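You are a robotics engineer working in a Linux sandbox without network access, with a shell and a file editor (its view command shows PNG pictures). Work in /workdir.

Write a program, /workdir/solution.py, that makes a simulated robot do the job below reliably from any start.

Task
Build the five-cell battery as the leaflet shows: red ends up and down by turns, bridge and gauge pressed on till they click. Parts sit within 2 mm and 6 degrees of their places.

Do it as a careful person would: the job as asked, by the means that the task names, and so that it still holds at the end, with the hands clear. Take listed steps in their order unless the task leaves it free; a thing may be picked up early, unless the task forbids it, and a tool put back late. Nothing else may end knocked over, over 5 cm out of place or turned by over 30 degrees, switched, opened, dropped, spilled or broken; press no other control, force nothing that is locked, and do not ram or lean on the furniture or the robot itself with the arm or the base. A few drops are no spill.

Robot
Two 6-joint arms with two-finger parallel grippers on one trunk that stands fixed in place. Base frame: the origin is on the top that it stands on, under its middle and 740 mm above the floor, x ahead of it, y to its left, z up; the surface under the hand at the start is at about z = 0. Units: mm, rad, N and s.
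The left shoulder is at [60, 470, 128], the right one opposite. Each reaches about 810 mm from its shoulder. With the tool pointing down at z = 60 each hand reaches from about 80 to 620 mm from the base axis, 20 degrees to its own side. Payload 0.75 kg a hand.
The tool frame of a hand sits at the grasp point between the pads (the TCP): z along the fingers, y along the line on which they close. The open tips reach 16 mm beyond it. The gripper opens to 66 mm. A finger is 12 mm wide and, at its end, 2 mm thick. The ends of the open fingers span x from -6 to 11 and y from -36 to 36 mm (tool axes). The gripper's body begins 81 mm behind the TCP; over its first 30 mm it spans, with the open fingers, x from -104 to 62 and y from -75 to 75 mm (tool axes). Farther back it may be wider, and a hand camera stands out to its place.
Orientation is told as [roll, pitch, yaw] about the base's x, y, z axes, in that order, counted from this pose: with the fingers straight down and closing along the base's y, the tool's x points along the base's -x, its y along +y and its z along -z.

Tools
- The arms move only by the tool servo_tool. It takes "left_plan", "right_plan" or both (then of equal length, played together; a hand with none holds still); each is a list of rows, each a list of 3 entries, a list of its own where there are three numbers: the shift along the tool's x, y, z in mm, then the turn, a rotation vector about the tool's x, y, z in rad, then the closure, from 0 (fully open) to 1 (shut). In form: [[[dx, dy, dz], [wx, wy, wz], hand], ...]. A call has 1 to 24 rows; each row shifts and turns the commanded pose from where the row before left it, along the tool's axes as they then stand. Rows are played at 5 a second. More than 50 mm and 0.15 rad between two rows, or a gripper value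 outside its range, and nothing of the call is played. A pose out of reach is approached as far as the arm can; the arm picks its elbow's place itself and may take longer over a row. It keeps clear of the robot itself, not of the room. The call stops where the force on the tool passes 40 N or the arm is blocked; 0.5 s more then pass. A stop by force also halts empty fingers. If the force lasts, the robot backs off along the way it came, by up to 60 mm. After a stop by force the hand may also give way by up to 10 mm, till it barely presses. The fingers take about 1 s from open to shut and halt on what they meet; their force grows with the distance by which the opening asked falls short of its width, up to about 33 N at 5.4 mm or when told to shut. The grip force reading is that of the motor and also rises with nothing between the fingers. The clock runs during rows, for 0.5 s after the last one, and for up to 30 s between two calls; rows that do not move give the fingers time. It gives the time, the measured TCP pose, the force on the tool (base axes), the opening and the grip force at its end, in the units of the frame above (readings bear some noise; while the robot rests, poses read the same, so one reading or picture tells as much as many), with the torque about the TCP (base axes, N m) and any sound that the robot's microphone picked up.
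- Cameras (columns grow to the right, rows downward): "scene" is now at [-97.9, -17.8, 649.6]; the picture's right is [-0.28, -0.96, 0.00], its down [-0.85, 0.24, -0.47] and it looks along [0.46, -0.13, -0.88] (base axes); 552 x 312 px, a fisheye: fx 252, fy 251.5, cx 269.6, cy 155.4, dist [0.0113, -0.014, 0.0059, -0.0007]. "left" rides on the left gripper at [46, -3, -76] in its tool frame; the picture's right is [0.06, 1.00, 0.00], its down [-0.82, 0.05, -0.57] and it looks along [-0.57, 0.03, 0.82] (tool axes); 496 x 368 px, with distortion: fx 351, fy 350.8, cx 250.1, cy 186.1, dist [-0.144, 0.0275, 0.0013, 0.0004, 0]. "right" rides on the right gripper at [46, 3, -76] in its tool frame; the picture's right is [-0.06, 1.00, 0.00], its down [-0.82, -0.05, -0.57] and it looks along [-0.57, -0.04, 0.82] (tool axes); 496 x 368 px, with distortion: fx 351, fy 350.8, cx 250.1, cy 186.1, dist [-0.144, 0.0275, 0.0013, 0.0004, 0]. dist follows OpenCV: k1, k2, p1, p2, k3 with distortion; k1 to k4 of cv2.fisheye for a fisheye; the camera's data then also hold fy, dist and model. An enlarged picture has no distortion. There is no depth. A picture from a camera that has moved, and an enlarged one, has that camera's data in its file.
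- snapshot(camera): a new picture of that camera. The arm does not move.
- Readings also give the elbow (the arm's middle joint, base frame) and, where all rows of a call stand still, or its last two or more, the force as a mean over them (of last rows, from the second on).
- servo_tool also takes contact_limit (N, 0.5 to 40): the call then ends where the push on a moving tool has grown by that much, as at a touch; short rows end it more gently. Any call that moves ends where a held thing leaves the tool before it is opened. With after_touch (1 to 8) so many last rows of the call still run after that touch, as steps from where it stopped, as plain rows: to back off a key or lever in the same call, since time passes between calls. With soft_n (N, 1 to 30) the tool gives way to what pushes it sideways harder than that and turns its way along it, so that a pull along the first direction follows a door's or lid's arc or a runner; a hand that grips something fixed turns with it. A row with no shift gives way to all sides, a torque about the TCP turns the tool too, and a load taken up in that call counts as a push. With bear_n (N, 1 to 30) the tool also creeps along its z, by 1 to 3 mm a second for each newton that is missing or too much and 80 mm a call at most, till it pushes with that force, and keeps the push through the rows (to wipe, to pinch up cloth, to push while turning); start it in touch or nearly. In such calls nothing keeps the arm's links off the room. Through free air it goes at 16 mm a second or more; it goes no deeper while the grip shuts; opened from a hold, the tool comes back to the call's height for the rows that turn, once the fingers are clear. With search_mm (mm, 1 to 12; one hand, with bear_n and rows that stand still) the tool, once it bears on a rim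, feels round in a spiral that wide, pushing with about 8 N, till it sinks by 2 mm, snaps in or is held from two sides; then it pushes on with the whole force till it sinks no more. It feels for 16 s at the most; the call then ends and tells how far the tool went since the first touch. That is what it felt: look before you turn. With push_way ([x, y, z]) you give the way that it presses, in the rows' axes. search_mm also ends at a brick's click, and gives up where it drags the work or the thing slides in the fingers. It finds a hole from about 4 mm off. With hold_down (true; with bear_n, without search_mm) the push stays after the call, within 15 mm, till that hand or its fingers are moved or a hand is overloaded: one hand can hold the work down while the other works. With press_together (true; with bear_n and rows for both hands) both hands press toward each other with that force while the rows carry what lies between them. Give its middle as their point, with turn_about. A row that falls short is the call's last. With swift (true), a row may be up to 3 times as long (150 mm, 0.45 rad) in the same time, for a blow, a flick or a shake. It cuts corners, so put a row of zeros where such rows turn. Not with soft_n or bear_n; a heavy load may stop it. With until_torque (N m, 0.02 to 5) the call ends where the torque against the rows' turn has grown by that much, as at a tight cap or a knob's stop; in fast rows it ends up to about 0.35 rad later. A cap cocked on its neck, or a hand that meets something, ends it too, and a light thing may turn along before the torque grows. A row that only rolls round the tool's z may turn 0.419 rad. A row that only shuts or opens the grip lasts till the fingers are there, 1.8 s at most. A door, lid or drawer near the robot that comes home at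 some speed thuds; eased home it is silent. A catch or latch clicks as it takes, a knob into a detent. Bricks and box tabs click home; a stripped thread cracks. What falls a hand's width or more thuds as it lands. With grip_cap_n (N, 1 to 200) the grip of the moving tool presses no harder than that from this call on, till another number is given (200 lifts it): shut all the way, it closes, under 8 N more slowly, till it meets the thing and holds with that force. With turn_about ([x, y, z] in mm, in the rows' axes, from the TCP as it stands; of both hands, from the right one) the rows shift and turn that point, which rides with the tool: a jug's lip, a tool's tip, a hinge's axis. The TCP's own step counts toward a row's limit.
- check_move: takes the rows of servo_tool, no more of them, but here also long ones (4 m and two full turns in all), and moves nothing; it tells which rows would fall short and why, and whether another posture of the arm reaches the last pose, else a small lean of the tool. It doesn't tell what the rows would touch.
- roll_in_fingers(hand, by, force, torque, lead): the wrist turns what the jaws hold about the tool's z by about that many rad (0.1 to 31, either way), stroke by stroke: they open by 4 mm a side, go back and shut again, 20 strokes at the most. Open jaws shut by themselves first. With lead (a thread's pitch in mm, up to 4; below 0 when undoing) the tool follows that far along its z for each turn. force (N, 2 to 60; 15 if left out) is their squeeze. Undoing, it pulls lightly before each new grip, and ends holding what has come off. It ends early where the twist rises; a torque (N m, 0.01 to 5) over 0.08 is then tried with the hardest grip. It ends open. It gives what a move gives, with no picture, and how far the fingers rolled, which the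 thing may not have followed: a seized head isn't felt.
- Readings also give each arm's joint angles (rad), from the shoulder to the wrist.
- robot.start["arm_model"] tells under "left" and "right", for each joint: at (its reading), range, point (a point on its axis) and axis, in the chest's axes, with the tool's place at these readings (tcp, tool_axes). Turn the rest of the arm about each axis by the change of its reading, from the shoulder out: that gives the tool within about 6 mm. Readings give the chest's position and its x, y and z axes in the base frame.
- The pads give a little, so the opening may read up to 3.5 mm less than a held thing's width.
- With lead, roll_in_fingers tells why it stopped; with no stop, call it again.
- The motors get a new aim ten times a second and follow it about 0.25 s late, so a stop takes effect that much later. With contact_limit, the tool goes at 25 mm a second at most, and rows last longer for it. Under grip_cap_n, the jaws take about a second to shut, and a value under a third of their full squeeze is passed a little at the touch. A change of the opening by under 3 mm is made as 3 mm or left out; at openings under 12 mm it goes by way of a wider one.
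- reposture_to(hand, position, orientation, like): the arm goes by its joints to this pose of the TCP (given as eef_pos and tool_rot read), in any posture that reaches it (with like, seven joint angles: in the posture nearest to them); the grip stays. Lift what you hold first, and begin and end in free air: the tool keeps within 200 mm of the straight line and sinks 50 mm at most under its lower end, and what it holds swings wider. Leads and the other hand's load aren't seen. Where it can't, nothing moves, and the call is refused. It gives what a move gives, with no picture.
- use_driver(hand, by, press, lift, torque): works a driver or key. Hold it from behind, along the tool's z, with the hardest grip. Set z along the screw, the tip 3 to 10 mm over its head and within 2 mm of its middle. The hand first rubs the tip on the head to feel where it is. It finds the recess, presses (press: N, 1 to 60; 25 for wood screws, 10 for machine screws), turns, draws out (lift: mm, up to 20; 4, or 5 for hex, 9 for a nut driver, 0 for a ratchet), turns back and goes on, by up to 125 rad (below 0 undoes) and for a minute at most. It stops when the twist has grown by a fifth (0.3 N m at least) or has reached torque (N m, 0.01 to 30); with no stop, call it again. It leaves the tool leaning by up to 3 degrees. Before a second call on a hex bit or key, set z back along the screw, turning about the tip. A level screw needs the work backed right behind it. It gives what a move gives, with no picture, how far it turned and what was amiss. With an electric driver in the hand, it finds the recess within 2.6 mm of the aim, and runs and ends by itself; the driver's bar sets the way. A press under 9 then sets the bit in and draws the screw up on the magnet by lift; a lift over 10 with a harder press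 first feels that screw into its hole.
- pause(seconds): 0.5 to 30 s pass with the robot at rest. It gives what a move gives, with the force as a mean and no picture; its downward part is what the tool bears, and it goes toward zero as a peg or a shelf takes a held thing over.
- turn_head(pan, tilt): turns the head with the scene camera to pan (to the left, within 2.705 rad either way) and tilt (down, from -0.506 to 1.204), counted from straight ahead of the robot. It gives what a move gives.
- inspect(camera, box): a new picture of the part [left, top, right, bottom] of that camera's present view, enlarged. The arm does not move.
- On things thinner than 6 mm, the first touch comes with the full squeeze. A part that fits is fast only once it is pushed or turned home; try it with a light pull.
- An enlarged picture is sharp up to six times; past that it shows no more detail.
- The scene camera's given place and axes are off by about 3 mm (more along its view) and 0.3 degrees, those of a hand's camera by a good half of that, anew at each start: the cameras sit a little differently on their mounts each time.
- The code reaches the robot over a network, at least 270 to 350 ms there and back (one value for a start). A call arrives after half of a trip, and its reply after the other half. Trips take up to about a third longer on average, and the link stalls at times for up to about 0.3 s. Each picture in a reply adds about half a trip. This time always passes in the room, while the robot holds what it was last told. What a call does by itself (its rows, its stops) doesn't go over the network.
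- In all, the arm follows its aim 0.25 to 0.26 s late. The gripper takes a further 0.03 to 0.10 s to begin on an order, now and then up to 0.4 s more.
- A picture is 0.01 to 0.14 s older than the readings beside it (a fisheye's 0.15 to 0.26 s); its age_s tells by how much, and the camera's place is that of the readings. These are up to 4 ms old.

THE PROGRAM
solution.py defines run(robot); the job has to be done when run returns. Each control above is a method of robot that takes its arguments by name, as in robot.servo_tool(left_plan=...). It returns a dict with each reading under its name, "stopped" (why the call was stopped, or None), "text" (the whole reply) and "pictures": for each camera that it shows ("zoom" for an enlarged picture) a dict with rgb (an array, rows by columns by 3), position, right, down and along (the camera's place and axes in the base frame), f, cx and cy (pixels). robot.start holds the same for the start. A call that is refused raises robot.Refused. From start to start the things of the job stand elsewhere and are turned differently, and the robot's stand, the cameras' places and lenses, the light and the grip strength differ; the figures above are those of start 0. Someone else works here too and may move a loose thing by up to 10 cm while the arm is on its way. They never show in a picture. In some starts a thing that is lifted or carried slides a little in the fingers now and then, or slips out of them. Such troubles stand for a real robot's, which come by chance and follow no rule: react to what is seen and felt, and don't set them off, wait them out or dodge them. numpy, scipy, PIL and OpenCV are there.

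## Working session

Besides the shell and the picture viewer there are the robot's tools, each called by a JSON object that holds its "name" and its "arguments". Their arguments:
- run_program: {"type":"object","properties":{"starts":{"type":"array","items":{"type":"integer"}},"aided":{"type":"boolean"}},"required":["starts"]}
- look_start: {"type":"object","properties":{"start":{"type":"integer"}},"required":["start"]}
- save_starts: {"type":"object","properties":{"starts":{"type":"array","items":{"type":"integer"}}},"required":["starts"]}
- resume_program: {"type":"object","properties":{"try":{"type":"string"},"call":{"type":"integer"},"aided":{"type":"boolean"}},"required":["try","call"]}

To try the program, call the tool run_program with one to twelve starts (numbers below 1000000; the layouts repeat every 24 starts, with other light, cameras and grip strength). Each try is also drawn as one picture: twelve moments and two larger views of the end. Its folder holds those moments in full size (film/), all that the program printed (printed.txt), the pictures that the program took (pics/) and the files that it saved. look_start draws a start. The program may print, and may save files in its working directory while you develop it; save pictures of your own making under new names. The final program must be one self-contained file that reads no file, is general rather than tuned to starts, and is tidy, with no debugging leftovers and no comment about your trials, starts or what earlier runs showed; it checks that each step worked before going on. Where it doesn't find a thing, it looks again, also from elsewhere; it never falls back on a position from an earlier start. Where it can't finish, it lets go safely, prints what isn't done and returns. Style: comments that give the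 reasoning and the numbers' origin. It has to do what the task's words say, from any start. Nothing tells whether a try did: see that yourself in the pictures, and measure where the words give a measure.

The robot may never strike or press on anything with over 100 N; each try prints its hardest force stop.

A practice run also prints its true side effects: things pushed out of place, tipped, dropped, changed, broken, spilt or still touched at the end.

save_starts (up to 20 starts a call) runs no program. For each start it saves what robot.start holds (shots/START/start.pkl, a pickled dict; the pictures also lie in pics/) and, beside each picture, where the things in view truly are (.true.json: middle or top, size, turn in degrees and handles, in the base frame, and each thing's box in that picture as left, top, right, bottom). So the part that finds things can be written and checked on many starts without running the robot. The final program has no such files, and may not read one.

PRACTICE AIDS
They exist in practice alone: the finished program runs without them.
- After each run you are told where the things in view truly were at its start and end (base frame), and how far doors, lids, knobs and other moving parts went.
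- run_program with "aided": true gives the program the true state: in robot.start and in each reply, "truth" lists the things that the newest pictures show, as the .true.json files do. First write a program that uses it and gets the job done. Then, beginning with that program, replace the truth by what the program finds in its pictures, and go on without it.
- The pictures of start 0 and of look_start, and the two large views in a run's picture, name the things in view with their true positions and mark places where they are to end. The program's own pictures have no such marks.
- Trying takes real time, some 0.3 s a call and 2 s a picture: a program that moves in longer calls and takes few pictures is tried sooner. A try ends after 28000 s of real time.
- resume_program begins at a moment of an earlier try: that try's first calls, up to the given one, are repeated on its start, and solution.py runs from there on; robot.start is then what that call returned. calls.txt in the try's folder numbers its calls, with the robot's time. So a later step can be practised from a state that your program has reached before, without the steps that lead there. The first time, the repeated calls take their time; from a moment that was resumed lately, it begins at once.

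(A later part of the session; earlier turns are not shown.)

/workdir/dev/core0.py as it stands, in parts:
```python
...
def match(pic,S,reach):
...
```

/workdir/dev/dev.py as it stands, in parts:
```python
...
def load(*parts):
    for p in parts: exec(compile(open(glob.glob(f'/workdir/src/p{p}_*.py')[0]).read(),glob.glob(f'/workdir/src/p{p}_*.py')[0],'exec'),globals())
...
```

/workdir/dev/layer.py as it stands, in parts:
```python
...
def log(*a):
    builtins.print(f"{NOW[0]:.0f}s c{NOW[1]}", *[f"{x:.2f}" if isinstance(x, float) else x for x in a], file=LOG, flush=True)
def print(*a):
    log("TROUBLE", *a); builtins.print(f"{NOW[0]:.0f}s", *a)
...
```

View /workdir/runs/026_start32/film.png

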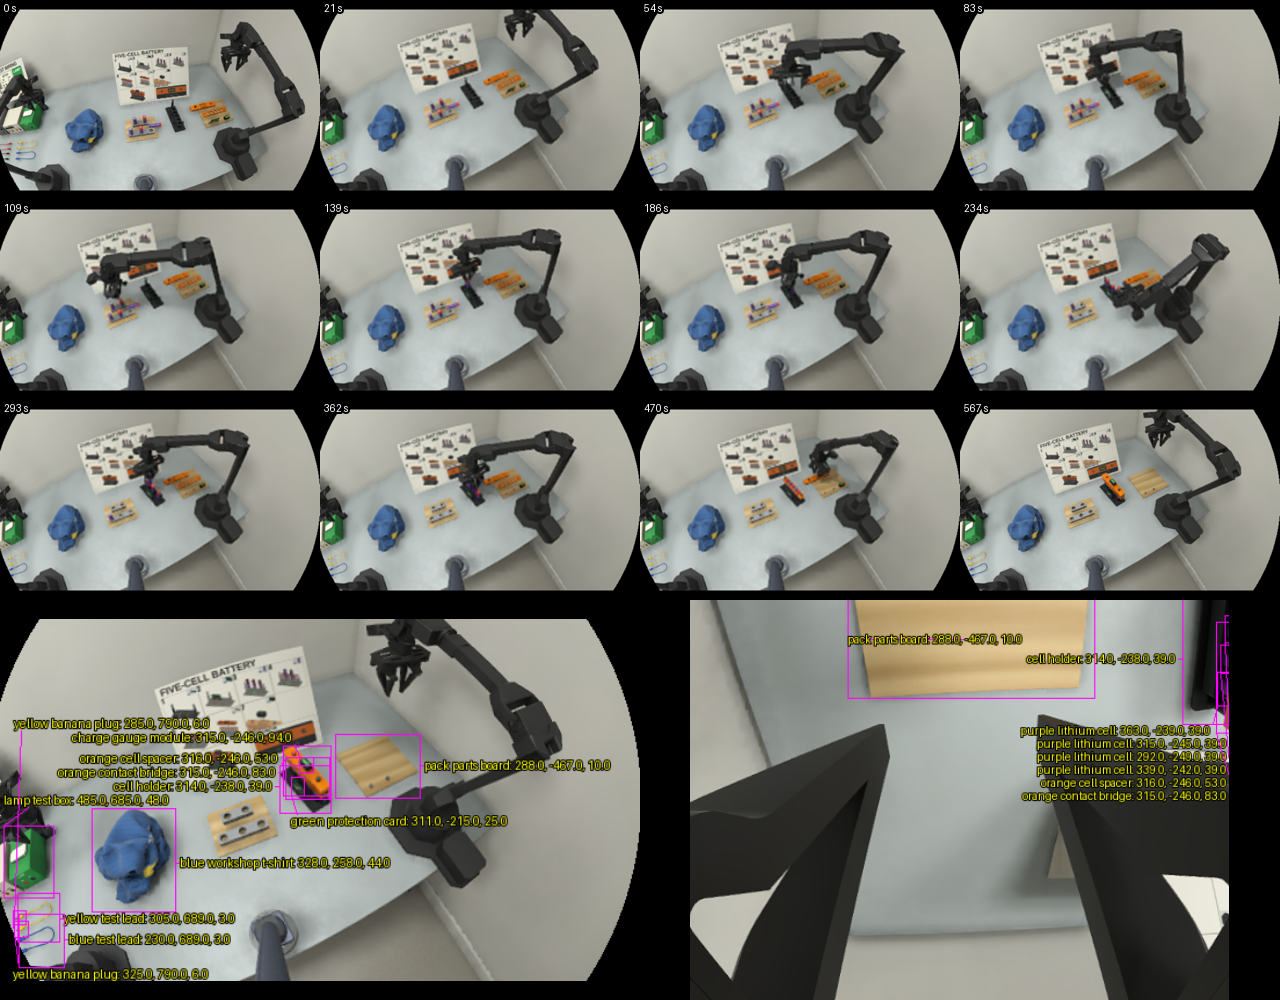

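```bash
cd /workdir && awk '$1+0>=353 && $1+0<=400' runs/026_start24/log.txt | cut -c1-170; echo ----; awk '$1+0>=30 && $1+0<=70' runs/026_start25/log.txt | cut -c1-150 | head -30; echo; awk '$1+0>=352 && $1+0<=385' runs/026_start25/log.txt | cut -c1-150
```

```text
355s c216     follow n5 at [ 299. -136.  111.] err [-0.2  0.5 -3.3] dq [ 2  5  5 -2 -9 -1] F [-0.2, -0.4, -2.8] w 24.80
355s c216 DO verify a cell, red end down, in socket 2 cell@[ 291. -145.   39.] up[ 0.    0.01 -1.  ]
355s c217   #91 head holder True m0.87 q0.75 n1 moved [-0.8  0.6 -1.6] [0.4 0.3 0.1] sig [1.3 1.2 1.5]
355s c217   #92 head cell None m0.54 q0.39 n35 moved [ 6.1 -3.8 17.9] [ 0.1 -0.2  0.1] sig [1.1 1.  1.5]
355s c217   #93 head cell True m0.95 q0.94 n1 moved [ 2.9 -2.3  5.7] [-0.5 -0.8  0.1] sig [1.  0.8 1.5]
355s c217   #94 head cell True m0.95 q0.94 n1 moved [ 2.4 -2.   5.2] [-0.5 -0.8 -0. ] sig [0.9 0.8 1.5]
355s c217   #95 head cell True m0.89 q0.86 n1 moved [ 3.8  2.6 -6.9] [-0.2  0.  -0.1] sig [1.7 1.6 2.1]
355s c218   #96 hand holder True m0.95 q0.95 n1 moved [-0.1  0.  -0.3] [0.2 0.1 0.1] sig [0.6 0.5 0.8]
355s c218   #97 hand cell True m0.97 q0.95 n1 moved [ 0.5 -0.1  0.5] [0. 0. 0.] sig [0.5 0.3 0.8]
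355s c218   #98 hand cell True m0.95 q0.96 n1 moved [-0.  -0.1  1. ] [ 0.4  0.3 -0.1] sig [0.4 0.3 0.7]
355s c218   #99 hand cell None m0.00 q0.00 n0 moved [0. 0. 0.] [0. 0. 0.] sig [0.4 0.4 0.7]
355s c218   #100 hand cell True m0.95 q0.97 n1 moved [ 0.7  0.3 -1.2] [0.1 0.1 0. ] sig [1.1 0.8 1.5]
355s c218 NOTE seat error [ 0.23  0.39 -0.4   0.    0.   -0.  ]
355s c218 STATE c218 after call 218
355s c218 offsets deg [-1.46 -0.51  0.47  3.85  2.07 -1.98] mount [ 1.98 -1.9   1.12]
355s c218 DO carry_out a cell, red end down, in socket 4
355s c218 DO pick cell@[255.  63.  38.] up[ 0.01 -0.01 -1.  ] cost 3.7 skew 0 w18 at [ -0.  -0. -16.] dir [-0. -0.  1.]
362s c219     follow n11 at [256.  75. 109.] err [-0.5  1.2 -4.6] dq [  1  15 -14   2   4  -8] F [-2.8, -8.5, -0.9] w 33.80
362s c220   #101 hand cell True m0.88 q0.89 n1 moved [1.6 2.3 0.7] [-3.   3.3  0.1] sig [3.1 3.5 2.2]
364s c221     follow n4 at [259.  73.  85.] err [ 2.9 -1.   0.1] dq [ -2 -52 105  -8 -56   5] F [-1.1, -3.5, -0.3] w 33.80
364s c222   #102 hand cell True m0.87 q0.90 n1 moved [ 0.5  0.7 -0.9] [-1.2  0.3 -0.1] sig [0.8 0.8 1.9]
366s c223     follow n2 at [255.  72.  84.] err [-0.6  0.1 -0.3] dq [  0 -32  65   4 -33   0] F [-0.3, -0.4, 0.6] w 33.80
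368s c224     follow n2 at [254.  69.  61.] err [ -1.2  -3.1 -23.3] dq [  0 -36 153   2 -79   7] F [2.2, 5.7, -0.1] w 33.80
370s c225     follow n4 at [255.  68.  73.] err [ -0.9  -3.9 -11.6] dq [   0  -86  213   -1 -107   12] F [3.0, 8.7, -0.4] w 33.80
372s c226     follow n3 at [258.  78.  85.] err [ 0.9  4.3 17.8] dq [  0   5 -70   2  30  -1] F [0.4, 2.1, 1.1] w 33.80
373s c227     follow n3 at [258.  76.  84.] err [ 1.8  2.8 17. ] dq [  0   6 -70  -3  35  -2] F [-1.0, -3.4, -0.7] w 33.80
375s c228 TROUBLE A setback: the fingers missed the cell.
375s c228 STATE c228 after call 228
375s c228 DO withdraw
378s c230     follow n3 at [254.  64.  95.] err [ -1.8  -5.2 -20.7] dq [  -1 -111  292    5 -152    5] F [2.9, 8.8, 0.3] w 6.00
380s c231     follow n3 at [249.  53. 114.] err [ -1.7  -5.  -20.6] dq [   0 -101  272    3 -135    6] F [2.8, 9.7, 1.8] w 6.00
385s c232     follow n20 at [ 358. -487.  351.] err [48.1  0.7 90.6] dq [  -9  200 -495   19  248  -22] F [2.9, 0.2, 3.6] w 6.00
385s c232 DO take_stock
385s c233   #103 head leaflet True m0.85 q0.74 n1 moved [ 1.7 -1.4 -4.2] [-0.1  0.1 -0. ] sig [3.6 1.7 4. ]
385s c234   #104 head parts board True m0.95 q0.91 n1 moved [-0.3 -2.4 -0. ] [-0.3  0.5  0.1] sig [3.4 3.2 1.6]
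385s c235   #105 head rack True m0.91 q0.86 n1 moved [ 1.2 -3.4  4.1] [-0.6  0.1 -0.1] sig [3.1 3.2 1.4]
385s c236   #106 head holder True m0.89 q0.79 n1 moved [-1.2  1.1 -2.5] [0.2 0.3 0. ] sig [3.1 3.  1.3]
385s c237   #107 head bridge True m0.99 q0.99 n1 moved [1.  3.5 2.3] [ 0.  -0.1  0.2] sig [3.2 3.3 1.8]
385s c238   #108 head spacer True m0.99 q0.97 n1 moved [-3.  -3.3  3.7] [ 0.1 -0.   0.1] sig [3.3 3.1 1.8]
385s c239   #109 head cell True m0.95 q0.94 n1 moved [ 2.  -2.   4.7] [-0.6 -0.7  0. ] sig [1.1 1.  1.4]
385s c240   #110 head cell True m0.89 q0.90 n1 moved [-1.   0.5 -2.5] [ 1.7 -2.9 -0.4] sig [3.3 3.4 1.9]
385s c241   #111 head cell True m0.95 q0.97 n1 moved [ 2.5  1.9 -4.7] [-0.4  0.  -0.2] sig [1.  1.  1.4]
385s c242   #112 head cell True m0.97 q0.96 n1 moved [ 2.7 -1.6  4.3] [-0.6 -0.5  0.1] sig [1.  0.8 1.3]
385s c243   #113 head cell True m0.97 q0.98 n1 moved [ 2.1 -1.1  3.2] [-0.5 -0.2  0.1] sig [1.  0.9 1.3]
385s c244   #114 head gauge True m0.92 q0.88 n1 moved [ 2.5 -2.1  4.2] [-0.1  0.3  0.2] sig [3.1 3.3 2. ]
385s c244 STATE c244 after call 244
385s c244 offsets deg [-1.5  -0.6   0.51  3.84  1.97 -2.01] mount [ 1.98 -1.88  1.16]
385s c244 DO carry_out a cell, red end down, in socket 4
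385s c244 DO pick cell@[255.  61.  39.] up[-0.02 -0.05 -1.  ] cost 4.6 skew 0 w18 at [ -1.  -1. -16.] dir [-0.18 -0.18  0.97]
399s c245     follow n20 at [251.  66. 110.] err [-3.2  4.6 -3.2] dq [ 10  15 -16  -5   1   7] F [-1.5, -6.7, -0.6] w 34.00
399s c246   #115 hand cell True m0.87 q0.86 n1 moved [ 0.1  0.6 -0.4] [-1.5  0.9  0.1] sig [3.6 3.6 3.3]
----
42s c21     follow n9 at [ 299. -162.  166.] err [ 0.2  0.6 -5.1] dq [ 1 13  1  0 -1  3] F [1.2, 0.9, 1.8] w 66.00
42s c22   #13 head holder True m0.95 q0.90 n1 moved [-0.1  0.1  0.5] [ 0.  -0.3  0. ] sig [1.5 0.5 2.2]
42s c23   #14 hand holder True m0.75 q0.60 n82 moved [ 64.2 -15.4  -0.4] [-1.8 -4.5  2.8] sig [15.3 14.9  7.6]
52s c24     follow n17 at [ 365. -176.  183.] err [-0.3 -0.4 -0.8] dq [ 2  3  1 -6  4 -2] F [3.3, 3.4, 0.8] w 66.00
52s c25   #15 head holder True m0.96 q0.93 n1 moved [-0.3  0.2  1. ] [ 0.1 -0.4 -0. ] sig [1.4 0.4 2.2]
52s c26   #16 hand holder False m0.75 q0.60 n61 moved [-43.3  -1.5  -1.7] [-1.5  1.5 -2.2] sig [2.9 3.7 4.8]
52s c26 TROUBLE A setback: the holder is not where it was.
52s c26 STATE c26 after call 26
52s c26 DO withdraw
64s c28     follow n24 at [ 305. -514.  266.] err [-3.   0.9  0.2] dq [-12 -15  10  18  -4  -7] F [2.9, -0.4, 1.9] w 66.00
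64s c28 DO take_stock
64s c29   #17 head leaflet True m0.90 q0.83 n1 moved [ 0.3 -0.2  0.2] [-0.7 -0.2  0.1] sig [3.5 1.8 4.3]
64s c30   #18 head parts board True m0.92 q0.84 n1 moved [-1.1 -0.3  1.9] [0.1 0.1 0. ] sig [3.3 3.2 1.9]
64s c31   #19 head rack True m0.92 q0.87 n1 moved [ 0.4 -2.4  4.5] [-0.2  0.1  0. ] sig [3.1 3.3 1.9]
64s c32   #20 head holder True m0.97 q0.95 n1 moved [-0.4  0.2  1. ] [ 0.  -0.4 -0. ] sig [3.2 3.  1.8]
64s c33   #21 head bridge True m0.99 q0.99 n1 moved [-4.6 -4.   6.8] [0.5 0.3 0.2] sig [3.3 3.2 2. ]
64s c34   #22 head spacer True m0.99 q0.97 n1 moved [3.  2.3 4.5] [ 0.2 -0.1  0. ] sig [3.3 3.2 2. ]
64s c35   #23 head cell True m0.96 q0.93 n1 moved [ 2.3 -8.9 -2.1] [0.  0.1 0. ] sig [3.1 2.3 3.1]
64s c36   #24 head cell True m0.97 q0.95 n1 moved [ 1.5 -5.5 -2.4] [-0.3 -0.1  0. ] sig [3.1 2.1 3.1]
64s c37   #25 head cell True m0.87 q0.96 n1 moved [ 2.9 -1.7  6. ] [ 0.2  0.1 -0. ] sig [3.3 3.2 2.2]
64s c38   #26 head cell True m0.86 q0.88 n1 moved [ 0.9 -2.4  4. ] [ 0.1 -0.  -0. ] sig [3.2 3.6 2.1]
64s c39   #27 head cell True m0.90 q0.82 n1 moved [-1.6 -1.2  2.6] [-0.1  0.  -0. ] sig [3.4 3.3 2.1]
64s c40   #28 head card True m0.81 q0.77 n18 moved [-4.6 -2.9  7.2] [1.  1.  0.3] sig [3.7 3.4 2. ]
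64s c41   #29 head gauge True m0.94 q0.92 n1 moved [ 1.8 -3.2  5.4] [0.  0.1 0.1] sig [3.  3.3 2.3]
64s c41 DO calibrate

354s c217     follow n5 at [ 338. -145.  106.] err [ 0.6  0.3 -1.6] dq [ -3   4  -2   4  -4 -15] F [-0.5, -1.2, -2.1] w 24.80
354s c217 DO verify a cell, red end up, in socket 5 cell@[ 369. -144.   39.] up[-0.01  0.    1.  ]
354s c218   #95 head holder True m0.97 q0.96 n1 moved [ 0.6 -0.2 -1. ] [-0.  -0.  -0.1] sig [1.3 1.1 1.3]
354s c218   #96 head cell None m0.00 q0.00 n0 moved [0. 0. 0.] [0. 0. 0.] sig [1.2 0.5 1.3]
354s c218   #97 head cell None m0.00 q0.00 n0 moved [0. 0. 0.] [0. 0. 0.] sig [1.2 0.6 1.3]
354s c218   #98 head cell None m0.00 q0.00 n0 moved [0. 0. 0.] [0. 0. 0.] sig [1.9 1.8 2. ]
354s c219   #99 hand holder True m0.96 q0.93 n1 moved [ 0.1 -0.2 -0.5] [-0. -0.  0.] sig [1.  0.7 0.9]
354s c219   #100 hand cell True m0.98 q0.98 n1 moved [0.8 0.1 1.4] [-0.2 -0.5 -0. ] sig [0.3 0.3 0.7]
354s c219   #101 hand cell True m0.93 q0.95 n1 moved [-0.4  0.2 -4.1] [-0.1 -0.2  0. ] sig [0.3 0.3 0.6]
354s c219   #102 hand cell True m0.99 q0.98 n1 moved [-1.1  0.1  1.6] [-0.2  1.1 -0. ] sig [1.5 1.5 1.6]
354s c219 NOTE seat error [-0.51  0.08  0.06 -0.    0.01 -0.  ]
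354s c219 STATE c219 after call 219
354s c219 offsets deg [-0.78 -0.67  0.05  4.56 -2.58  0.64] mount [ 0.73 -0.36 -1.33]
354s c219 DO carry_out a cell, red end down, in socket 2
354s c219 DO pick cell@[335.  40.  38.] up[ 0.03  0.   -1.  ] cost 3.9 skew 0 w18 at [ -0.   0. -16.] dir [-0.  0.  1.]
360s c220     follow n9 at [335.  29.  95.] err [  2.3   0.5 -15.1] dq [ -1  55 -56  -6  22 -11] F [1.0, 3.0, -0.6] w 33.80
360s c221   #103 hand cell False m0.48 q0.33 n84 moved [12.1 14.2  3. ] [-4.   2.6  0.2] sig [3.3 3.5 2.6]
360s c223   #104 hand cell True m0.84 q0.80 n1 moved [ 0.  -0.  -0.1] [-0. -0.  0.] sig [20.3 20.   4.6]
360s c223 TROUBLE A setback: the cell is not where it was.
360s c223 STATE c223 after call 223
360s c223 DO withdraw
367s c224     follow n3 at [331.  23. 108.] err [ 1.5 -0.3 -6.3] dq [ -2 -24  70  -1 -40  -1] F [-0.3, -1.5, -0.6] w 33.80
369s c225     follow n3 at [327.  16. 142.] err [-0.3 -0.3  9.2] dq [  1 -54  76  -2 -39   1] F [-0.4, 0.7, -1.0] w 33.80
377s c227     follow n30 at [ 289. -491.  263.] err [-3.3  1.3  4.4] dq [-10 -25   4  19  -4   0] F [2.4, 0.0, 1.7] w 33.80
377s c227 DO take_stock
377s c228   #105 head leaflet True m0.90 q0.83 n1 moved [ 0.7 -0.5 -2.3] [-0.1 -0.   0. ] sig [3.4 1.6 3.7]
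377s c229   #106 head parts board True m0.94 q0.89 n1 moved [-0.5 -3.6  0.8] [0.1 0.2 0.6] sig [3.1 3.1 1.3]
377s c230   #107 head rack True m0.91 q0.86 n1 moved [ 0.9 -2.4  3.7] [-0.2  0.1 -0.1] sig [3.  3.1 1.3]
377s c231   #108 head holder True m0.95 q0.91 n1 moved [-0.5  0.1  0.6] [ 0.1 -0.4  0. ] sig [3.1 3.  1.2]
377s c232   #109 head bridge True m0.99 q0.99 n1 moved [-4.3 -6.6  5.6] [ 0.  -0.   0.5] sig [3.2 3.2 1.8]
377s c233   #110 head spacer True m0.98 q0.96 n1 moved [2.6 5.1 3.9] [ 0.1 -0.1  0.6] sig [3.2 3.1 1.8]
377s c234   #111 head cell True m0.96 q0.94 n1 moved [-6.2  1.3  8. ] [0.1 0.2 0.1] sig [1.1 0.9 1.2]
377s c235   #112 head cell True m0.97 q0.94 n1 moved [-4.4  1.2  6.6] [0.4 0.1 0.1] sig [1.  0.7 1.2]
377s c236   #113 head cell True m0.87 q0.97 n1 moved [ 2.9 -1.4  5.8] [ 0.1  0.1 -0. ] sig [3.2 3.1 1.9]
377s c237   #114 head cell True m0.87 q0.87 n1 moved [3.6 2.5 1.9] [1.1 1.7 0.1] sig [3.9 3.4 1.6]
377s c238   #115 head cell True m0.96 q0.93 n1 moved [-5.1  1.4  7.5] [0.3 0.4 0.1] sig [1.  0.7 1.2]
377s c239   #116 head gauge True m0.93 q0.90 n1 moved [ 3.5 -1.2  5.2] [-0.1  0.   0.5] sig [3.  3.2 2.1]
377s c239 STATE c239 after call 239
377s c239 offsets deg [-0.81 -0.57  0.01  4.52 -2.5   0.67] mount [ 0.75 -0.34 -1.36]
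377s c239 DO carry_out a cell, red end down, in socket 2
377s c239 DO pick cell@[334.  40.  38.] up[-0. -0. -1.] cost 4.6 skew 0 w18 at [ -0.  -1. -16.] dir [-0.   -0.26  0.97]
```

```bash
cd /workdir && cat > tmp/dq.py <<'E'
import re,glob,sys,numpy as np
for f in sorted(glob.glob('runs/%s*/log.txt'%sys.argv[1])):
    for l in open(f):
        m=re.match(r'(\d+)s c(\d+) +follow n(\d+) at \[(.*?)\] err \[(.*?)\] dq \[(.*?)\] F (.*) w',l)
        if not m: continue
        at,err,dq=[np.array(m.group(k).split(),float) for k in (4,5,6)]
        if abs(dq[2])>32 and err[2]<3 or np.linalg.norm(err)>9 and float(m.group(7).strip('[]').split(',')[2])<4:
            r=np.hypot(at[0]-60,at[1]+470)
            print(f[5:16],m.group(1),'n',m.group(3),'r%.0f d%.0f'%(r,np.hypot(r,at[2]+200-128)),at,err,dq.astype(int))
E
python tmp/dq.py 026 | cut -c1-140 | head -60; grep -h "out of reach" runs/026*/log.txt | head -3; python - <<'E'
import pickle
s=pickle.load(open('/workdir/shots/0/start.pkl','rb'))
for j in s['arm_model']['right']['joints'] if 'joints' in s['arm_model']['right'] else s['arm_model']['right']: print(j)
E
```

```text
026_start24 129 n 4 r532 d558 [316.  -4.  96.] [ -0.5  -0.9 -10.5] [ 0 19  2 -1  1 -3]
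026_start24 303 n 4 r574 d592 [313.  45.  75.] [ -1.2  -2.6 -10. ] [ 2  6 23 -6 -9  3]
026_start24 364 n 4 r578 d599 [259.  73.  85.] [ 2.9 -1.   0.1] [ -2 -52 105  -8 -56   5]
026_start24 366 n 2 r576 d597 [255.  72.  84.] [-0.6  0.1 -0.3] [  0 -32  65   4 -33   0]
026_start24 368 n 2 r573 d588 [254.  69.  61.] [ -1.2  -3.1 -23.3] [  0 -36 153   2 -79   7]
026_start24 370 n 4 r572 d590 [255.  68.  73.] [ -0.9  -3.9 -11.6] [   0  -86  213   -1 -107   12]
026_start24 372 n 3 r583 d603 [258.  78.  85.] [ 0.9  4.3 17.8] [  0   5 -70   2  30  -1]
026_start24 373 n 3 r581 d601 [258.  76.  84.] [ 1.8  2.8 17. ] [  0   6 -70  -3  35  -2]
026_start24 378 n 3 r568 d592 [254.  64.  95.] [ -1.8  -5.2 -20.7] [  -1 -111  292    5 -152    5]
026_start24 380 n 3 r556 d586 [249.  53. 114.] [ -1.7  -5.  -20.6] [   0 -101  272    3 -135    6]
026_start24 385 n 20 r298 d518 [ 358. -487.  351.] [48.1  0.7 90.6] [  -9  200 -495   19  248  -22]
026_start25 213 n 4 r526 d551 [331. -19.  91.] [-0.5  0.4 -9.7] [ 1 20 -2  1 -1  0]
026_start25 271 n 4 r547 d558 [148.  70.  38.] [-0.7 -1.2 -9. ] [ 0 16  1  1 -2 -6]
026_start25 360 n 9 r570 d594 [335.  29.  95.] [  2.3   0.5 -15.1] [ -1  55 -56  -6  22 -11]
026_start25 367 n 3 r563 d591 [331.  23. 108.] [ 1.5 -0.3 -6.3] [ -2 -24  70  -1 -40  -1]
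026_start25 369 n 3 r555 d594 [327.  16. 142.] [-0.3 -0.3  9.2] [  1 -54  76  -2 -39   1]
026_start25 404 n 4 r568 d591 [333.  28.  91.] [ -0.4  -0.5 -10.4] [ 0 19  0  0  1 -5]
026_start25 458 n 4 r576 d597 [284.  61.  85.] [  0.8   0.  -10.4] [ 1 19 -2 -7 -3  0]
026_start26 344 n 19 r232 d408 [ 292. -475.  264.] [-5.4  4.7  6.3] [  1 -36   7  22  -2  -7]
026_start26 458 n 4 r569 d588 [324.  34.  77.] [  0.4   0.1 -12. ] [  0  29 -14  -3   6   2]
026_start27 499 n 9 r571 d601 [267.  62. 116.] [ 1.5  0.4 -0.3] [  0  26 -49  -5  29  -3]
026_start27 502 n 4 r568 d589 [264.  60.  83.] [-0.8 -3.  -6.2] [ -1 -17  53   2 -29  -2]
026_start27 512 n 4 r572 d601 [265.  64. 114.] [-1.  -0.8 -0.2] [  0 -32  63   3 -32   4]
026_start28 128 n 4 r531 d556 [333. -15.  95.] [ -0.4  -0.4 -10. ] [ 0 18  1  1 -1  3]
026_start28 364 n 4 r565 d585 [269.  55.  78.] [-1.2 -2.  -9.8] [ 0  8 19  3 -7  3]
026_start29 208 n 4 r497 d512 [332. -54.  52.] [-0.9 -0.6 -9. ] [ 0 21 -5  2  5  2]
026_start29 424 n 4 r568 d589 [317.  37.  81.] [ -0.8  -0.3 -10. ] [ 2 22 -8 -4  6  4]
026_start29 492 n 5 r569 d585 [260.  63.  63.] [-1.   0.3 -9.5] [  0  34 -34   4  20  -2]
026_start29 497 n 4 r567 d596 [260.  61. 110.] [-0.8  0.5  1.6] [  0 -58 110   5 -61  -3]
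026_start29 505 n 24 r448 d491 [ 359. -137.  131.] [-0.   2.9  9.2] [  1 -16  -7   7  -1   3]
026_start36 491 n 15 r573 d602 [320.  41. 111.] [-0.5  1.3 -5.2] [  4  56 -91  -6  55  -5]
026_start36 494 n 4 r568 d587 [317.  36.  78.] [ -2.5  -3.6 -11.4] [  0 -14  64   4 -36  -1]
026_start36 548 n 15 r573 d601 [262.  66. 111.] [-0.8  0.9 -5.5] [  1  48 -76   1  47 -12]
026_start36 551 n 4 r570 d590 [262.  63.  80.] [ -0.5  -2.5 -10.2] [ -1  -2  38   1 -21  -3]
026_start36 566 n 15 r343 d392 [ 258. -190.  118.] [-4.3 -4.   1.8] [  1 -33  34   5 -23   6]
at
range
point
axis
slides
tcp
tool_axes
```

```bash
cd /workdir/dev && cat shots.py | head -40; python shots.py 026_start25 14 16 103 104
```

```text
from dev import *
OLD=[LEAFLET,BOARD,RACK,HOLDER,BRIDGE,SPACER,CARD,GAUGE,CELL]
def KD(k): return OLD[k] if isinstance(k,int) else [x for x in KINDS if x.name==k][0]
def shot_picture(s):
    d=dict(f=s['f'],cx=s['centre'][0],cy=s['centre'][1],rgb=cv2.imdecode(s['png'],1),right=[1,0,0],down=[0,1,0],along=[0,0,1],position=[0,0,0])
    p=Picture(d,s['white'],s['pitch']); p.hidden=s['hidden']; return p
def shot_bodies(s,fit=True):
    b=[(KD(k),p) for k,p in s['bodies']]
    if fit and s['fit'] is not None: b[0]=(b[0][0],s['fit'])
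    return b
def shots_of(run): return pickle.load(open(glob.glob(f'/workdir/runs/{run}*/shots.pkl')[0],'rb'))
if __name__=='__main__':
    S=shots_of(sys.argv[1]); ims=[]; idx=[]
    for a in sys.argv[2:]:
        if '-' in a: lo,hi=a.split('-'); idx+=range(int(lo),min(int(hi)+1,len(S)))
        else: idx.append(int(a))
    for i in idx:
        s=S[i]; b=shot_bodies(s); im=overlay(shot_picture(s),b,[0],text=f"{i} {s['phase']} {b[0][0].name} {s['v']} m{s['m']:.2f}")
        if im.shape[0]>400: im=cv2.resize(im,(400,400),interpolation=cv2.INTER_AREA)
        ims.append(im)
    sheet(ims,3)
```

View /workdir/tmp/a.png

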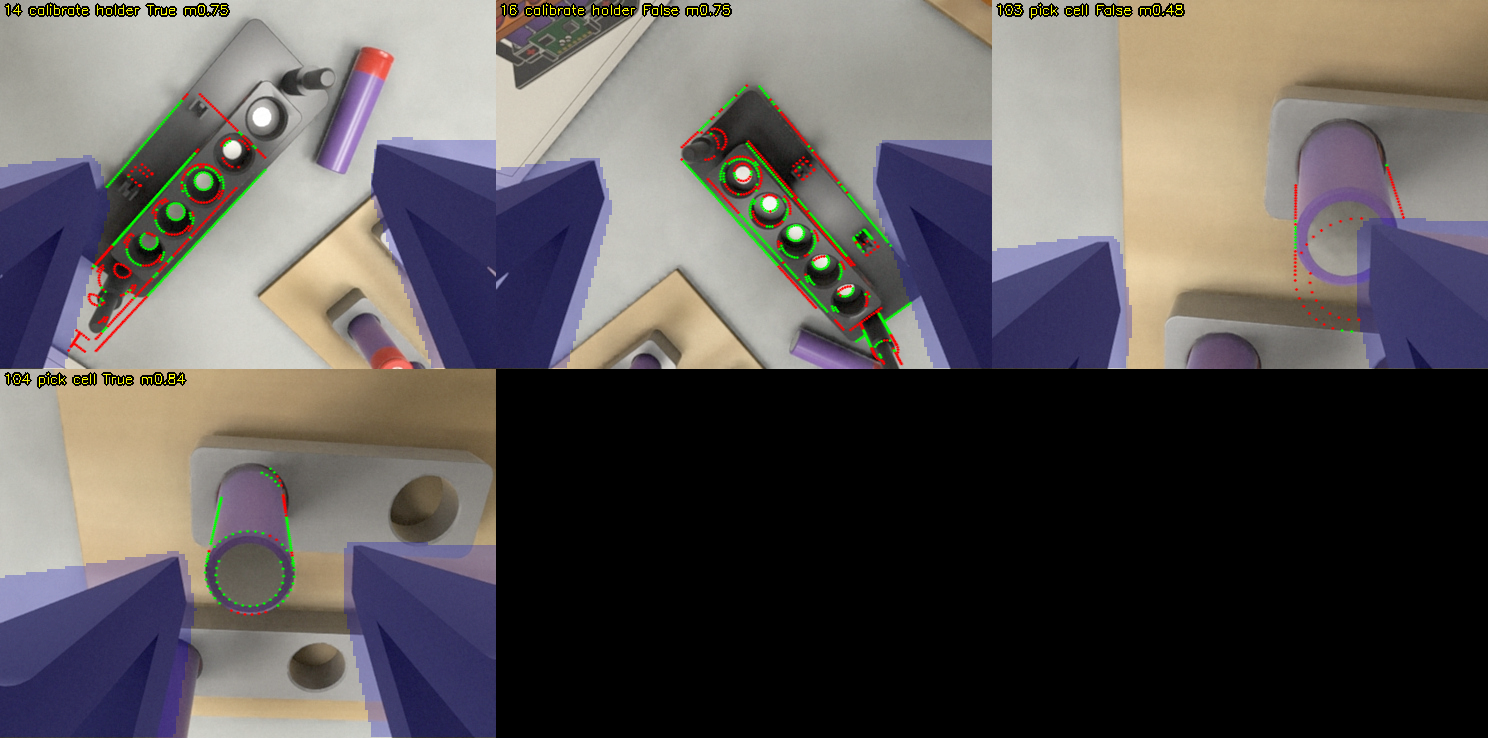

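```bash
cd /workdir && awk '$1+0>=308 && $1+0<=350' runs/026_start26/log.txt | grep -v " head " | cut -c1-150; echo ...; awk '$1+0>=666 && $1+0<=860' runs/026_start26/log.txt | grep -v -E " head (leaflet|parts|rack|holder|bridge|spacer|cell)|STATE|offsets" | cut -c1-150
```

```text
310s c185     follow n5 at [ 297. -173.   97.] err [ 0.   0.8 -3.3] dq [ 3 10  0 -4 -2  1] F [1.1, 0.0, -3.1] w 25.00
310s c185 DO verify a cell, red end up, in socket 3 cell@[ 319. -199.   38.] up[0. 0. 1.]
310s c187   #65 hand holder True m0.96 q0.92 n1 moved [ 0.3 -0.2 -0.2] [-0.1 -0.   0.2] sig [0.7 0.7 0.8]
310s c187   #66 hand cell True m0.97 q0.97 n1 moved [ 1.5 -0.9  2.9] [0.1 0.5 0.2] sig [0.4 0.4 0.8]
310s c187   #67 hand cell True m0.98 q0.97 n1 moved [ 0.2 -0.4  0.4] [-0.5 -0.5  0. ] sig [1.5 1.5 1.6]
310s c187 NOTE seat error [ 0.02 -0.28 -0.01 -0.01 -0.01 -0.  ]
310s c187 STATE c187 after call 187
310s c187 offsets deg [ 0.18  0.13 -0.58 -0.14 -0.3  -1.22] mount [ 0.37  1.23 -2.41]
310s c187 DO carry_out a cell, red end up, in socket 5
310s c188 DO pick cell@[143.   3.   9.] up[-0.09  1.    0.  ] cost 11.9 skew 0 w18 at [-1. -4. 20.] dir [-0.26 -0.97 -0.  ]
320s c189     follow n9 at [143.  22.  62.] err [ 1.4  0.5 -2.7] dq [  2   8  -4 -13   0   3] F [-0.7, -5.7, 1.0] w 34.00
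320s c190   #68 hand cell True m0.99 q0.98 n1 moved [ 0.4 -2.8  0.3] [-1.6  0.7  0. ] sig [3.1 1.9 3.1]
322s c191     follow n4 at [141.  19.  36.] err [ 1.  -1.  -1.5] dq [-3  1  3  2 -1 -3] F [-1.0, 0.2, 1.4] w 34.00
322s c192   #69 hand cell True m0.99 q0.98 n1 moved [-0.2 -1.   0.4] [0.2 0.1 0. ] sig [0.6 1.4 0.6]
324s c193     follow n2 at [140.  22.  38.] err [-0.   1.2  1.5] dq [ 1  0 -6 -1  3  3] F [-1.0, -5.1, -0.7] w 34.00
325s c194     follow n2 at [140.  20.  36.] err [-0.3 -0.1 -0.5] dq [ 1  0  1 -1 -1  3] F [-0.6, 2.0, 1.2] w 34.00
328s c195     follow n5 at [140.  21.  18.] err [ 0.1 -0.3 -0.4] dq [-2 -3  6  4 -7 -6] F [-0.8, 0.7, 1.6] w 34.00
331s c197     follow n4 at [140.  19.  45.] err [-0.6 -1.2 -6.9] dq [ 0 14  0  3  1 -2] F [-0.7, -1.3, -3.0] w 17.00
331s c198 DO put_down @[ 140. -210.    9.] up[-0.87  0.5   0.  ]
331s c198 TROUBLE A setback: there is no free way for the hand.
331s c198 STATE c198 after call 198
331s c198 DO withdraw
337s c199     follow n4 at [139.  19.  72.] err [-0.7 -0.3 -8.4] dq [ 0 16  2  4 -4 -1] F [0.4, 0.2, -3.2] w 17.00
339s c200     follow n4 at [139.  20. 129.] err [-0.6  0.3 -8.5] dq [ 1 17  0  0 -1 -3] F [0.1, 2.0, -2.6] w 17.00
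344s c201     follow n19 at [ 292. -475.  264.] err [-5.4  4.7  6.3] dq [  1 -36   7  22  -2  -7] F [3.3, -1.2, 0.5] w 17.00
344s c201 DO take_stock
344s c212 STATE c212 after call 212
344s c212 offsets deg [ 0.09  0.04 -0.58 -0.12 -0.32 -1.28] mount [ 0.34  1.31 -2.43]
344s c212 DO carry_out a cell, red end up, in socket 5
344s c213 DO put_down @[ 140. -210.    9.] up[-0.87  0.5   0.  ]
...
668s c408     follow n5 at [ 320. -202.  133.] err [ 0.2  0.6 -1. ] dq [ 0  4 -2  1  0  0] F [0.5, 0.5, -2.2] w 38.40
668s c408 DO verify the bridge bridge@[ 321. -199.   79.] up[-0.01 -0.01  1.  ]
668s c410   #180 hand holder True m0.79 q0.79 n22 moved [ 0.1 -0.4  0.6] [-0.1  0.1 -0. ] sig [1.3 1.  1.3]
668s c410   #181 hand bridge True m0.98 q0.98 n1 moved [ 0.2 -0.2  0.6] [-0.1 -0.1  0.1] sig [1.3 0.6 1.6]
668s c410 NOTE seat error [ 0.12 -0.3   0.21 -0.01 -0.01 -0.  ]
668s c410 DO carry_out the gauge
668s c418 DO pick gauge@[ 196. -495.   10.] up[-0.99  0.15  0.01] cost 14.9 skew 0 w34 at [-0. -2.  1.] dir [-0.   -0.94  0.34]
678s c419     follow n12 at [ 218. -498.   65.] err [2.8 2.  1.5] dq [ -5  -1  -7  18   2 -13] F [-0.2, 0.7, 0.3] w 50.40
678s c420   #182 hand gauge True m0.90 q0.94 n1 moved [-0.1  5.7 -2.1] [-0.5 -1.7  0.8] sig [3.1 1.6 3.2]
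681s c421     follow n4 at [ 207. -498.   38.] err [-0.2 -0.7 -0.5] dq [ 1  0  1 -5 -3  4] F [0.4, -1.0, 1.9] w 50.40
681s c422   #183 hand gauge True m0.80 q0.87 n1 moved [-0.4  4.6  0.4] [-0.3  0.1  0.5] sig [3.  1.5 0.7]
683s c423     follow n2 at [ 208. -498.   39.] err [ 0.2 -0.3 -0.5] dq [-3 -1  2  2 -4 -3] F [-0.7, -0.4, -2.3] w 50.40
685s c424     follow n5 at [ 201. -496.   23.] err [0.2 0.2 0. ] dq [ 0 -2  1  1 -2  0] F [0.3, 0.0, 1.9] w 50.40
688s c426     follow n4 at [ 201. -495.   57.] err [0.7 0.1 0.5] dq [ 1 -4  0  0 -2  3] F [0.5, -1.1, -3.0] w 33.00
688s c428 DO put_down @[ 140. -210.    9.] up[-0.87  0.5   0.  ]
694s c429     follow n11 at [ 144. -219.   53.] err [-0.1 -3.3 -1.3] dq [  5  -4   6 -19  -1  18] F [-1.5, -2.3, 0.7] w 33.00
694s c430   #184 head gauge True m0.95 q0.95 n2 moved [-1.3  5.7  3.1] [ 1.2  0.9 -0.4] sig [2.  3.  2.8]
694s c431   #185 hand gauge True m0.80 q0.96 n37 moved [-0.1  1.  -1.7] [12.4 -0.1  0.3] sig [0.7 2.4 1.4]
699s c432     follow n9 at [ 145. -216.   25.] err [ 1.1  0.6 -0.8] dq [ 0  4 -3 -1 -3 -3] F [0.1, 0.3, 0.7] w 33.00
700s c433     follow n2 at [ 144. -216.   25.] err [0.  1.1 1. ] dq [ -1  -1  -2   5   3 -11] F [1.3, 1.4, 1.2] w 33.00
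701s c434     follow n2 at [ 144. -217.   22.] err [-0.5 -0.1 -0.3] dq [ 0  1  1  3  0 -5] F [-0.6, 0.8, 1.6] w 33.00
703s c435     follow n2 at [ 144. -217.   21.] err [-0.5 -0.3  0.4] dq [-1 -1  0  1  3 -5] F [-1.3, -2.5, 2.0] w 33.00
704s c436     follow n2 at [ 144. -217.   21.] err [-0.5  0.   1.5] dq [ 0 -5  0  0  5  0] F [0.1, -3.5, 6.5] w 33.00
704s c436 DO release
706s c437     follow n2 at [ 144. -216.   21.] err [-0.   0.2  0.1] dq [-1  1  0  2  1 -1] F [-1.0, 0.2, -1.0] w 33.00
709s c439     follow n5 at [ 164. -228.   60.] err [-0.5  0.3  0.6] dq [  0  -3   2   4   0 -10] F [-0.5, 0.7, -2.4] w 40.90
709s c440   #186 hand gauge False m0.52 q0.96 n84 moved [ 0.2 -4.   6.5] [-9.4  1.2  0.2] sig [3.2 1.3 3.1]
709s c444 TROUBLE A setback: the gauge is not where it was.
709s c444 DO withdraw
718s c445     follow n4 at [ 179. -234.   88.] err [-0.4  0.9  1.7] dq [ 3 -2 -4  0  4  2] F [-0.8, 0.2, -1.9] w 40.90
720s c446     follow n4 at [ 178. -235.  142.] err [-1.1  0.   1.5] dq [ 0 -6  2  5  2  0] F [0.1, 0.7, -2.3] w 40.90
723s c447     follow n10 at [ 296. -479.  260.] err [-0.8  1.   0.4] dq [ -9  -5   3  16  -1 -14] F [0.7, 0.2, -1.4] w 40.90
723s c447 DO take_stock
723s c452   #191 head gauge False m0.19 q0.37 n6 moved [25.2 -6.2 30.8] [ 3.5  0.2 -2. ] sig [1.3 1.2 1.4]
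723s c454   #192 head gauge True m0.94 q0.89 n1 moved [ 0.1 -2.2 -0.9] [ 1.3  0.1 -0.4] sig [20.   4.4 20. ]
723s c454 DO carry_out the gauge
723s c454 DO pick gauge@[ 137. -210.   10.] up[-0.87  0.48 -0.11] cost 11.9 skew 0 w34 at [-0. -2.  2.] dir [-0.   -0.77 -0.64]
735s c455     follow n16 at [ 100. -192.   50.] err [ 0.3 -0.9 -4.3] dq [  9  22   2 -14   5  19] F [1.4, -3.1, 0.8] w 46.00
735s c456   #193 hand gauge False m0.00 q0.00 n84 moved [0. 0. 0.] [0. 0. 0.] sig [3.4 2.3 3.5]
735s c459   #194 hand gauge True m0.82 q0.70 n20 moved [-4.   3.9  7.1] [ 5.  10.3 -5.7] sig [19.9  5.2 20.2]
735s c459 TROUBLE A setback: the gauge is not where it was.
735s c459 DO withdraw
744s c460     follow n4 at [  80. -181.   68.] err [-0.5 -0.8 -1.1] dq [2 4 1 1 1 2] F [0.5, 0.3, -2.2] w 46.00
746s c461     follow n5 at [  78. -182.  140.] err [-1.4 -1.  -1. ] dq [2 0 2 6 0 4] F [0.3, -0.7, -3.2] w 46.00
751s c462     follow n16 at [ 296. -480.  264.] err [-1.  -0.4  4.5] dq [ -9 -16  -2   8  -4 -27] F [-2.8, 0.2, -2.5] w 46.00
751s c462 DO take_stock
751s c467   #199 head gauge True m0.91 q0.87 n1 moved [-3.6 37.6 11.6] [ 4.1  3.3 -0.9] sig [4.  1.6 6.1]
751s c467 DO carry_out the gauge
751s c469 DO pick gauge@[  91. -289.   10.] up[-0.86  0.51 -0.11] cost 13.3 skew 0 w34 at [-0. -2.  2.] dir [-0.   -0.77 -0.64]
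760s c470     follow n16 at [  57. -268.   51.] err [ 1.8  0.  -2.5] dq [  5  20   0 -14   4  25] F [-0.3, 0.8, 1.8] w 46.00
760s c471   #200 hand gauge True m0.94 q0.89 n1 moved [ 0.6 -3.  -3.5] [-4.   1.5 -2.5] sig [3.7 2.3 4. ]
762s c472     follow n5 at [  73. -282.   36.] err [-0.6  0.4  1.1] dq [ 7 -3  0 -4  3  3] F [-1.0, 3.5, -2.2] w 50.00
762s c473   #201 hand gauge True m0.98 q0.98 n1 moved [-0.4 -1.2 -1.6] [-0.5  0.3 -0.2] sig [0.5 1.2 2.1]
765s c474     follow n5 at [  85. -289.   21.] err [ 0.8 -0.2 -0.2] dq [-3  1  1 -1 -1  2] F [-0.1, -0.3, 2.0] w 50.00
768s c476     follow n4 at [  84. -288.   56.] err [-1.4  0.4  0.8] dq [ 3 -3 -3  4  3  4] F [-0.5, -0.3, -4.0] w 33.00
768s c476 DO insert the gauge @[ 322. -201.   94.] up[0. 0. 1.]
776s c477     follow n22 at [ 320. -210.  144.] err [2.1 1.9 8.3] dq [  3 -15  -7   8  -5 -17] F [-3.3, -0.6, -0.1] w 33.00
776s c478   #204 head gauge True m0.87 q0.80 n1 moved [ 8.1 -1.5  9.5] [-0.9 -0.   0.1] sig [3.3 3.3 4. ]
776s c479   #205 hand holder True m0.97 q0.97 n1 moved [ 0.6 -0.9 -1.4] [ 0.1 -0.1  0.3] sig [2.6 2.2 2.5]
776s c479   #206 hand bridge True m0.79 q0.73 n12 moved [-1.2  0.5  1.3] [-0.1  0.2  0.1] sig [2.1 0.5 1.9]
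776s c479   #207 hand gauge True m0.73 q0.98 n63 moved [ 0.2 -0.3 -1.7] [1.5 0.1 0.2] sig [0.7 1.2 2.1]
783s c480     follow n5 at [ 319. -213.  114.] err [ 0.4 -1.7 -1. ] dq [ -8   2   5  10   5 -14] F [-0.1, -0.1, 0.7] w 33.00
783s c481   #210 head gauge True m0.86 q0.84 n11 moved [-0.4  1.4 -0.6] [ 9. -0.  0.] sig [1.  0.8 1.5]
783s c482   #211 hand holder True m0.97 q0.97 n1 moved [ 0.2 -0.2 -1.7] [-0.2 -0.   0.1] sig [1.  0.5 1.6]
783s c482   #212 hand bridge True m0.75 q0.80 n11 moved [-0.   0.6  0.4] [ 0.7 -0.   0.2] sig [0.7 0.4 1.5]
783s c482   #213 hand gauge True m0.74 q0.80 n75 moved [ 0.  -1.7 -0.3] [-8.1  0.1 -0.3] sig [1.3 4.2 6.1]
783s c482 TROUBLE A setback: the gauge has shifted too far in the fingers.
783s c482 DO withdraw
790s c483     follow n4 at [ 319. -214.  149.] err [-1.  -0.5 -0.4] dq [-1 -3  5  3  0 -2] F [-1.1, 0.4, -3.3] w 33.00
792s c484     follow n2 at [ 319. -214.  149.] err [ 0.5 -0.4  0.5] dq [-3  0 -1  1  3 -5] F [1.2, 0.7, -0.2] w 33.00
797s c485     follow n20 at [ 297. -479.  259.] err [-1.6  0.1  0.3] dq [-11  -6   4  13   1  -8] F [1.1, 1.2, -2.8] w 33.00
797s c485 DO take_stock
797s c489 DO carry_out the gauge
797s c489 DO put_down @[ 140. -210.    9.] up[-0.87 -0.5   0.  ]
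804s c490     follow n13 at [ 139. -216.   49.] err [ 1.4 -1.4 -2.1] dq [ 10  11   6 -32   7  30] F [0.2, 0.4, 2.9] w 33.00
804s c491   #218 head gauge None m0.00 q0.00 n0 moved [0. 0. 0.] [0. 0. 0.] sig [2.8 3.6 4. ]
804s c492   #219 hand gauge True m0.98 q0.97 n2 moved [-0.4 -4.2 -3.9] [-10.4  -0.5   0.4] sig [0.6 2.8 3.6]
808s c493     follow n7 at [ 136. -218.   24.] err [ 1.4 -0.6 -0.8] dq [-5  4  1 -6 -1  6] F [0.6, 0.0, 1.5] w 33.00
809s c494     follow n2 at [ 135. -219.   22.] err [ 0.6 -1.  -0.5] dq [-1  3 -1  7  4 -7] F [0.9, -1.5, 0.3] w 33.00
810s c495     follow n2 at [ 135. -218.   21.] err [ 0.9 -0.9  0.2] dq [ -2   0  -2  10   5 -10] F [-1.6, 0.8, 1.5] w 33.00
812s c496     follow n2 at [ 136. -218.   20.] err [ 1.2 -0.4  0.7] dq [-1  0 -3  6  7 -4] F [-0.1, -1.3, 7.5] w 33.00
813s c497     follow n2 at [ 136. -217.   20.] err [1.4 0.3 1.9] dq [-2 -4 -3  4  8 -6] F [-1.8, -1.6, 8.5] w 33.00
813s c497 DO release
815s c498     follow n2 at [ 136. -217.   21.] err [0.5 0.  0.5] dq [ 1  1 -1 -1  5  5] F [0.2, -0.3, -0.2] w 33.00
818s c500     follow n5 at [ 108. -233.   55.] err [-2.2 -1.   0.2] dq [12 -1  0  7  7  2] F [0.3, 0.7, -3.3] w 40.90
818s c501   #220 hand gauge True m0.98 q0.98 n1 moved [-0.1 -0.9 -0.7] [ 1.4  0.1 -0.1] sig [3.1 1.4 3.4]
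818s c501 DO pick gauge@[ 143. -210.    9.] up[-0.87 -0.49 -0.03] cost 12.5 skew 0 w34 at [-0. -1.  1.] dir [-0.  -0.6 -0.8]
823s c502     follow n4 at [ 102. -239.   44.] err [ 0.4 -2.4 -1.8] dq [ 2  5  1 10  0 -3] F [0.7, 0.2, 1.9] w 50.00
823s c503   #221 hand gauge True m0.94 q0.97 n1 moved [ 0.   0.1 -1.5] [ 0.4 -0.1  0. ] sig [2.8 1.5 3.2]
825s c504     follow n4 at [ 123. -226.   30.] err [ 1.1 -0.5 -0. ] dq [-3  4 -2  5  4 -8] F [-0.1, 0.0, 2.9] w 50.00
825s c505   #222 hand gauge True m0.94 q0.98 n1 moved [ 0.1 -0.1 -0.4] [ 0.1 -0.   0.1] sig [0.6 0.8 2.1]
827s c506     follow n2 at [ 121. -225.   31.] err [-0.7  0.8  0.5] dq [ 4  1 -1 -3  3  4] F [0.6, 1.8, -1.8] w 50.00
828s c507     follow n2 at [ 122. -226.   30.] err [ 0.1 -0.  -0.1] dq [-1  0 -3  7  0 -7] F [0.0, -0.2, -1.8] w 50.00
830s c508     follow n5 at [ 135. -218.   21.] err [0.3 0.4 1.1] dq [ 1  0 -2  3  7  0] F [-0.4, -1.8, 2.3] w 50.00
834s c510     follow n4 at [ 133. -214.   57.] err [-1.6  3.5  1.8] dq [ 1 -2 -8 -4 -1  5] F [0.5, 0.1, -3.2] w 33.00
834s c510 DO put_down @[ 140. -210.    8.] up[0. 0. 1.]
843s c512     follow n28 at [ 128. -210.   56.] err [-1.5  3.6  1.4] dq [  3  -7  -1  -5 -12   4] F [0.8, -2.3, -0.6] w 33.00
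843s c513   #223 head gauge None m0.00 q0.00 n0 moved [0. 0. 0.] [0. 0. 0.] sig [2.9 3.4 3.3]
843s c514   #224 hand gauge True m0.93 q0.95 n1 moved [ 0.  -0.  -1.4] [1.4 0.4 0.2] sig [0.8 2.3 2.8]
846s c515     follow n5 at [ 131. -214.   27.] err [ 1.4 -0.2  0.5] dq [-3 -1  0 -3  2 -1] F [0.2, 0.6, 1.2] w 33.00
847s c516     follow n2 at [ 130. -215.   24.] err [-0.  -1.3 -0.6] dq [ 2  4  0  3  6 -2] F [0.2, -1.9, 1.5] w 33.00
849s c517     follow n2 at [ 130. -214.   24.] err [-0.3 -0.1  0.2] dq [ 0 -2  1  2 -1  2] F [-1.5, 0.2, 1.1] w 33.00
850s c518     follow n2 at [ 130. -214.   22.] err [-0.3 -0.6  0.2] dq [ 0 -1 -1  6  2 -4] F [0.4, -1.2, 1.4] w 33.00
852s c519     follow n2 at [ 130. -214.   21.] err [0.3 0.1 0.1] dq [ 0  1  0 -2  1 -1] F [0.5, 0.4, 0.9] w 33.00
853s c520     follow n2 at [ 130. -214.   20.] err [ 0.2 -0.2  0.3] dq [-1  0 -1  2  3 -6] F [-0.6, 0.4, 1.1] w 33.00
854s c521     follow n2 at [ 130. -213.   19.] err [0.3 0.3 1.2] dq [-1 -4  0  0  2 -6] F [-2.4, 0.1, 7.8] w 33.00
854s c521 DO release
856s c522     follow n2 at [ 130. -214.   19.] err [-0.  -0.2 -0. ] dq [ 0  0 -1  2  1 -8] F [-0.6, -0.5, 0.2] w 33.00
859s c524     follow n5 at [ 102. -213.   54.] err [-0.8  0.1 -0. ] dq [ 1  0 -2  3  0 -3] F [-0.3, -0.2, -2.7] w 40.90
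859s c525   #225 hand gauge True m0.97 q0.95 n1 moved [-0.2 -1.1 -0.2] [1.2 0.  0. ] sig [3.1 3.1 1.4]
859s c526 DO pick gauge@[ 141. -210.    8.] up[0.02 0.   1.  ] cost 6.0 skew 0 w34 at [-0. -0. -0.] dir [-0. -0. -1.]
```

```bash
cd /workdir/dev && python shots.py 026_start26 182 185 186 192 193 194 207 210 213
```

```text
(no output)
```

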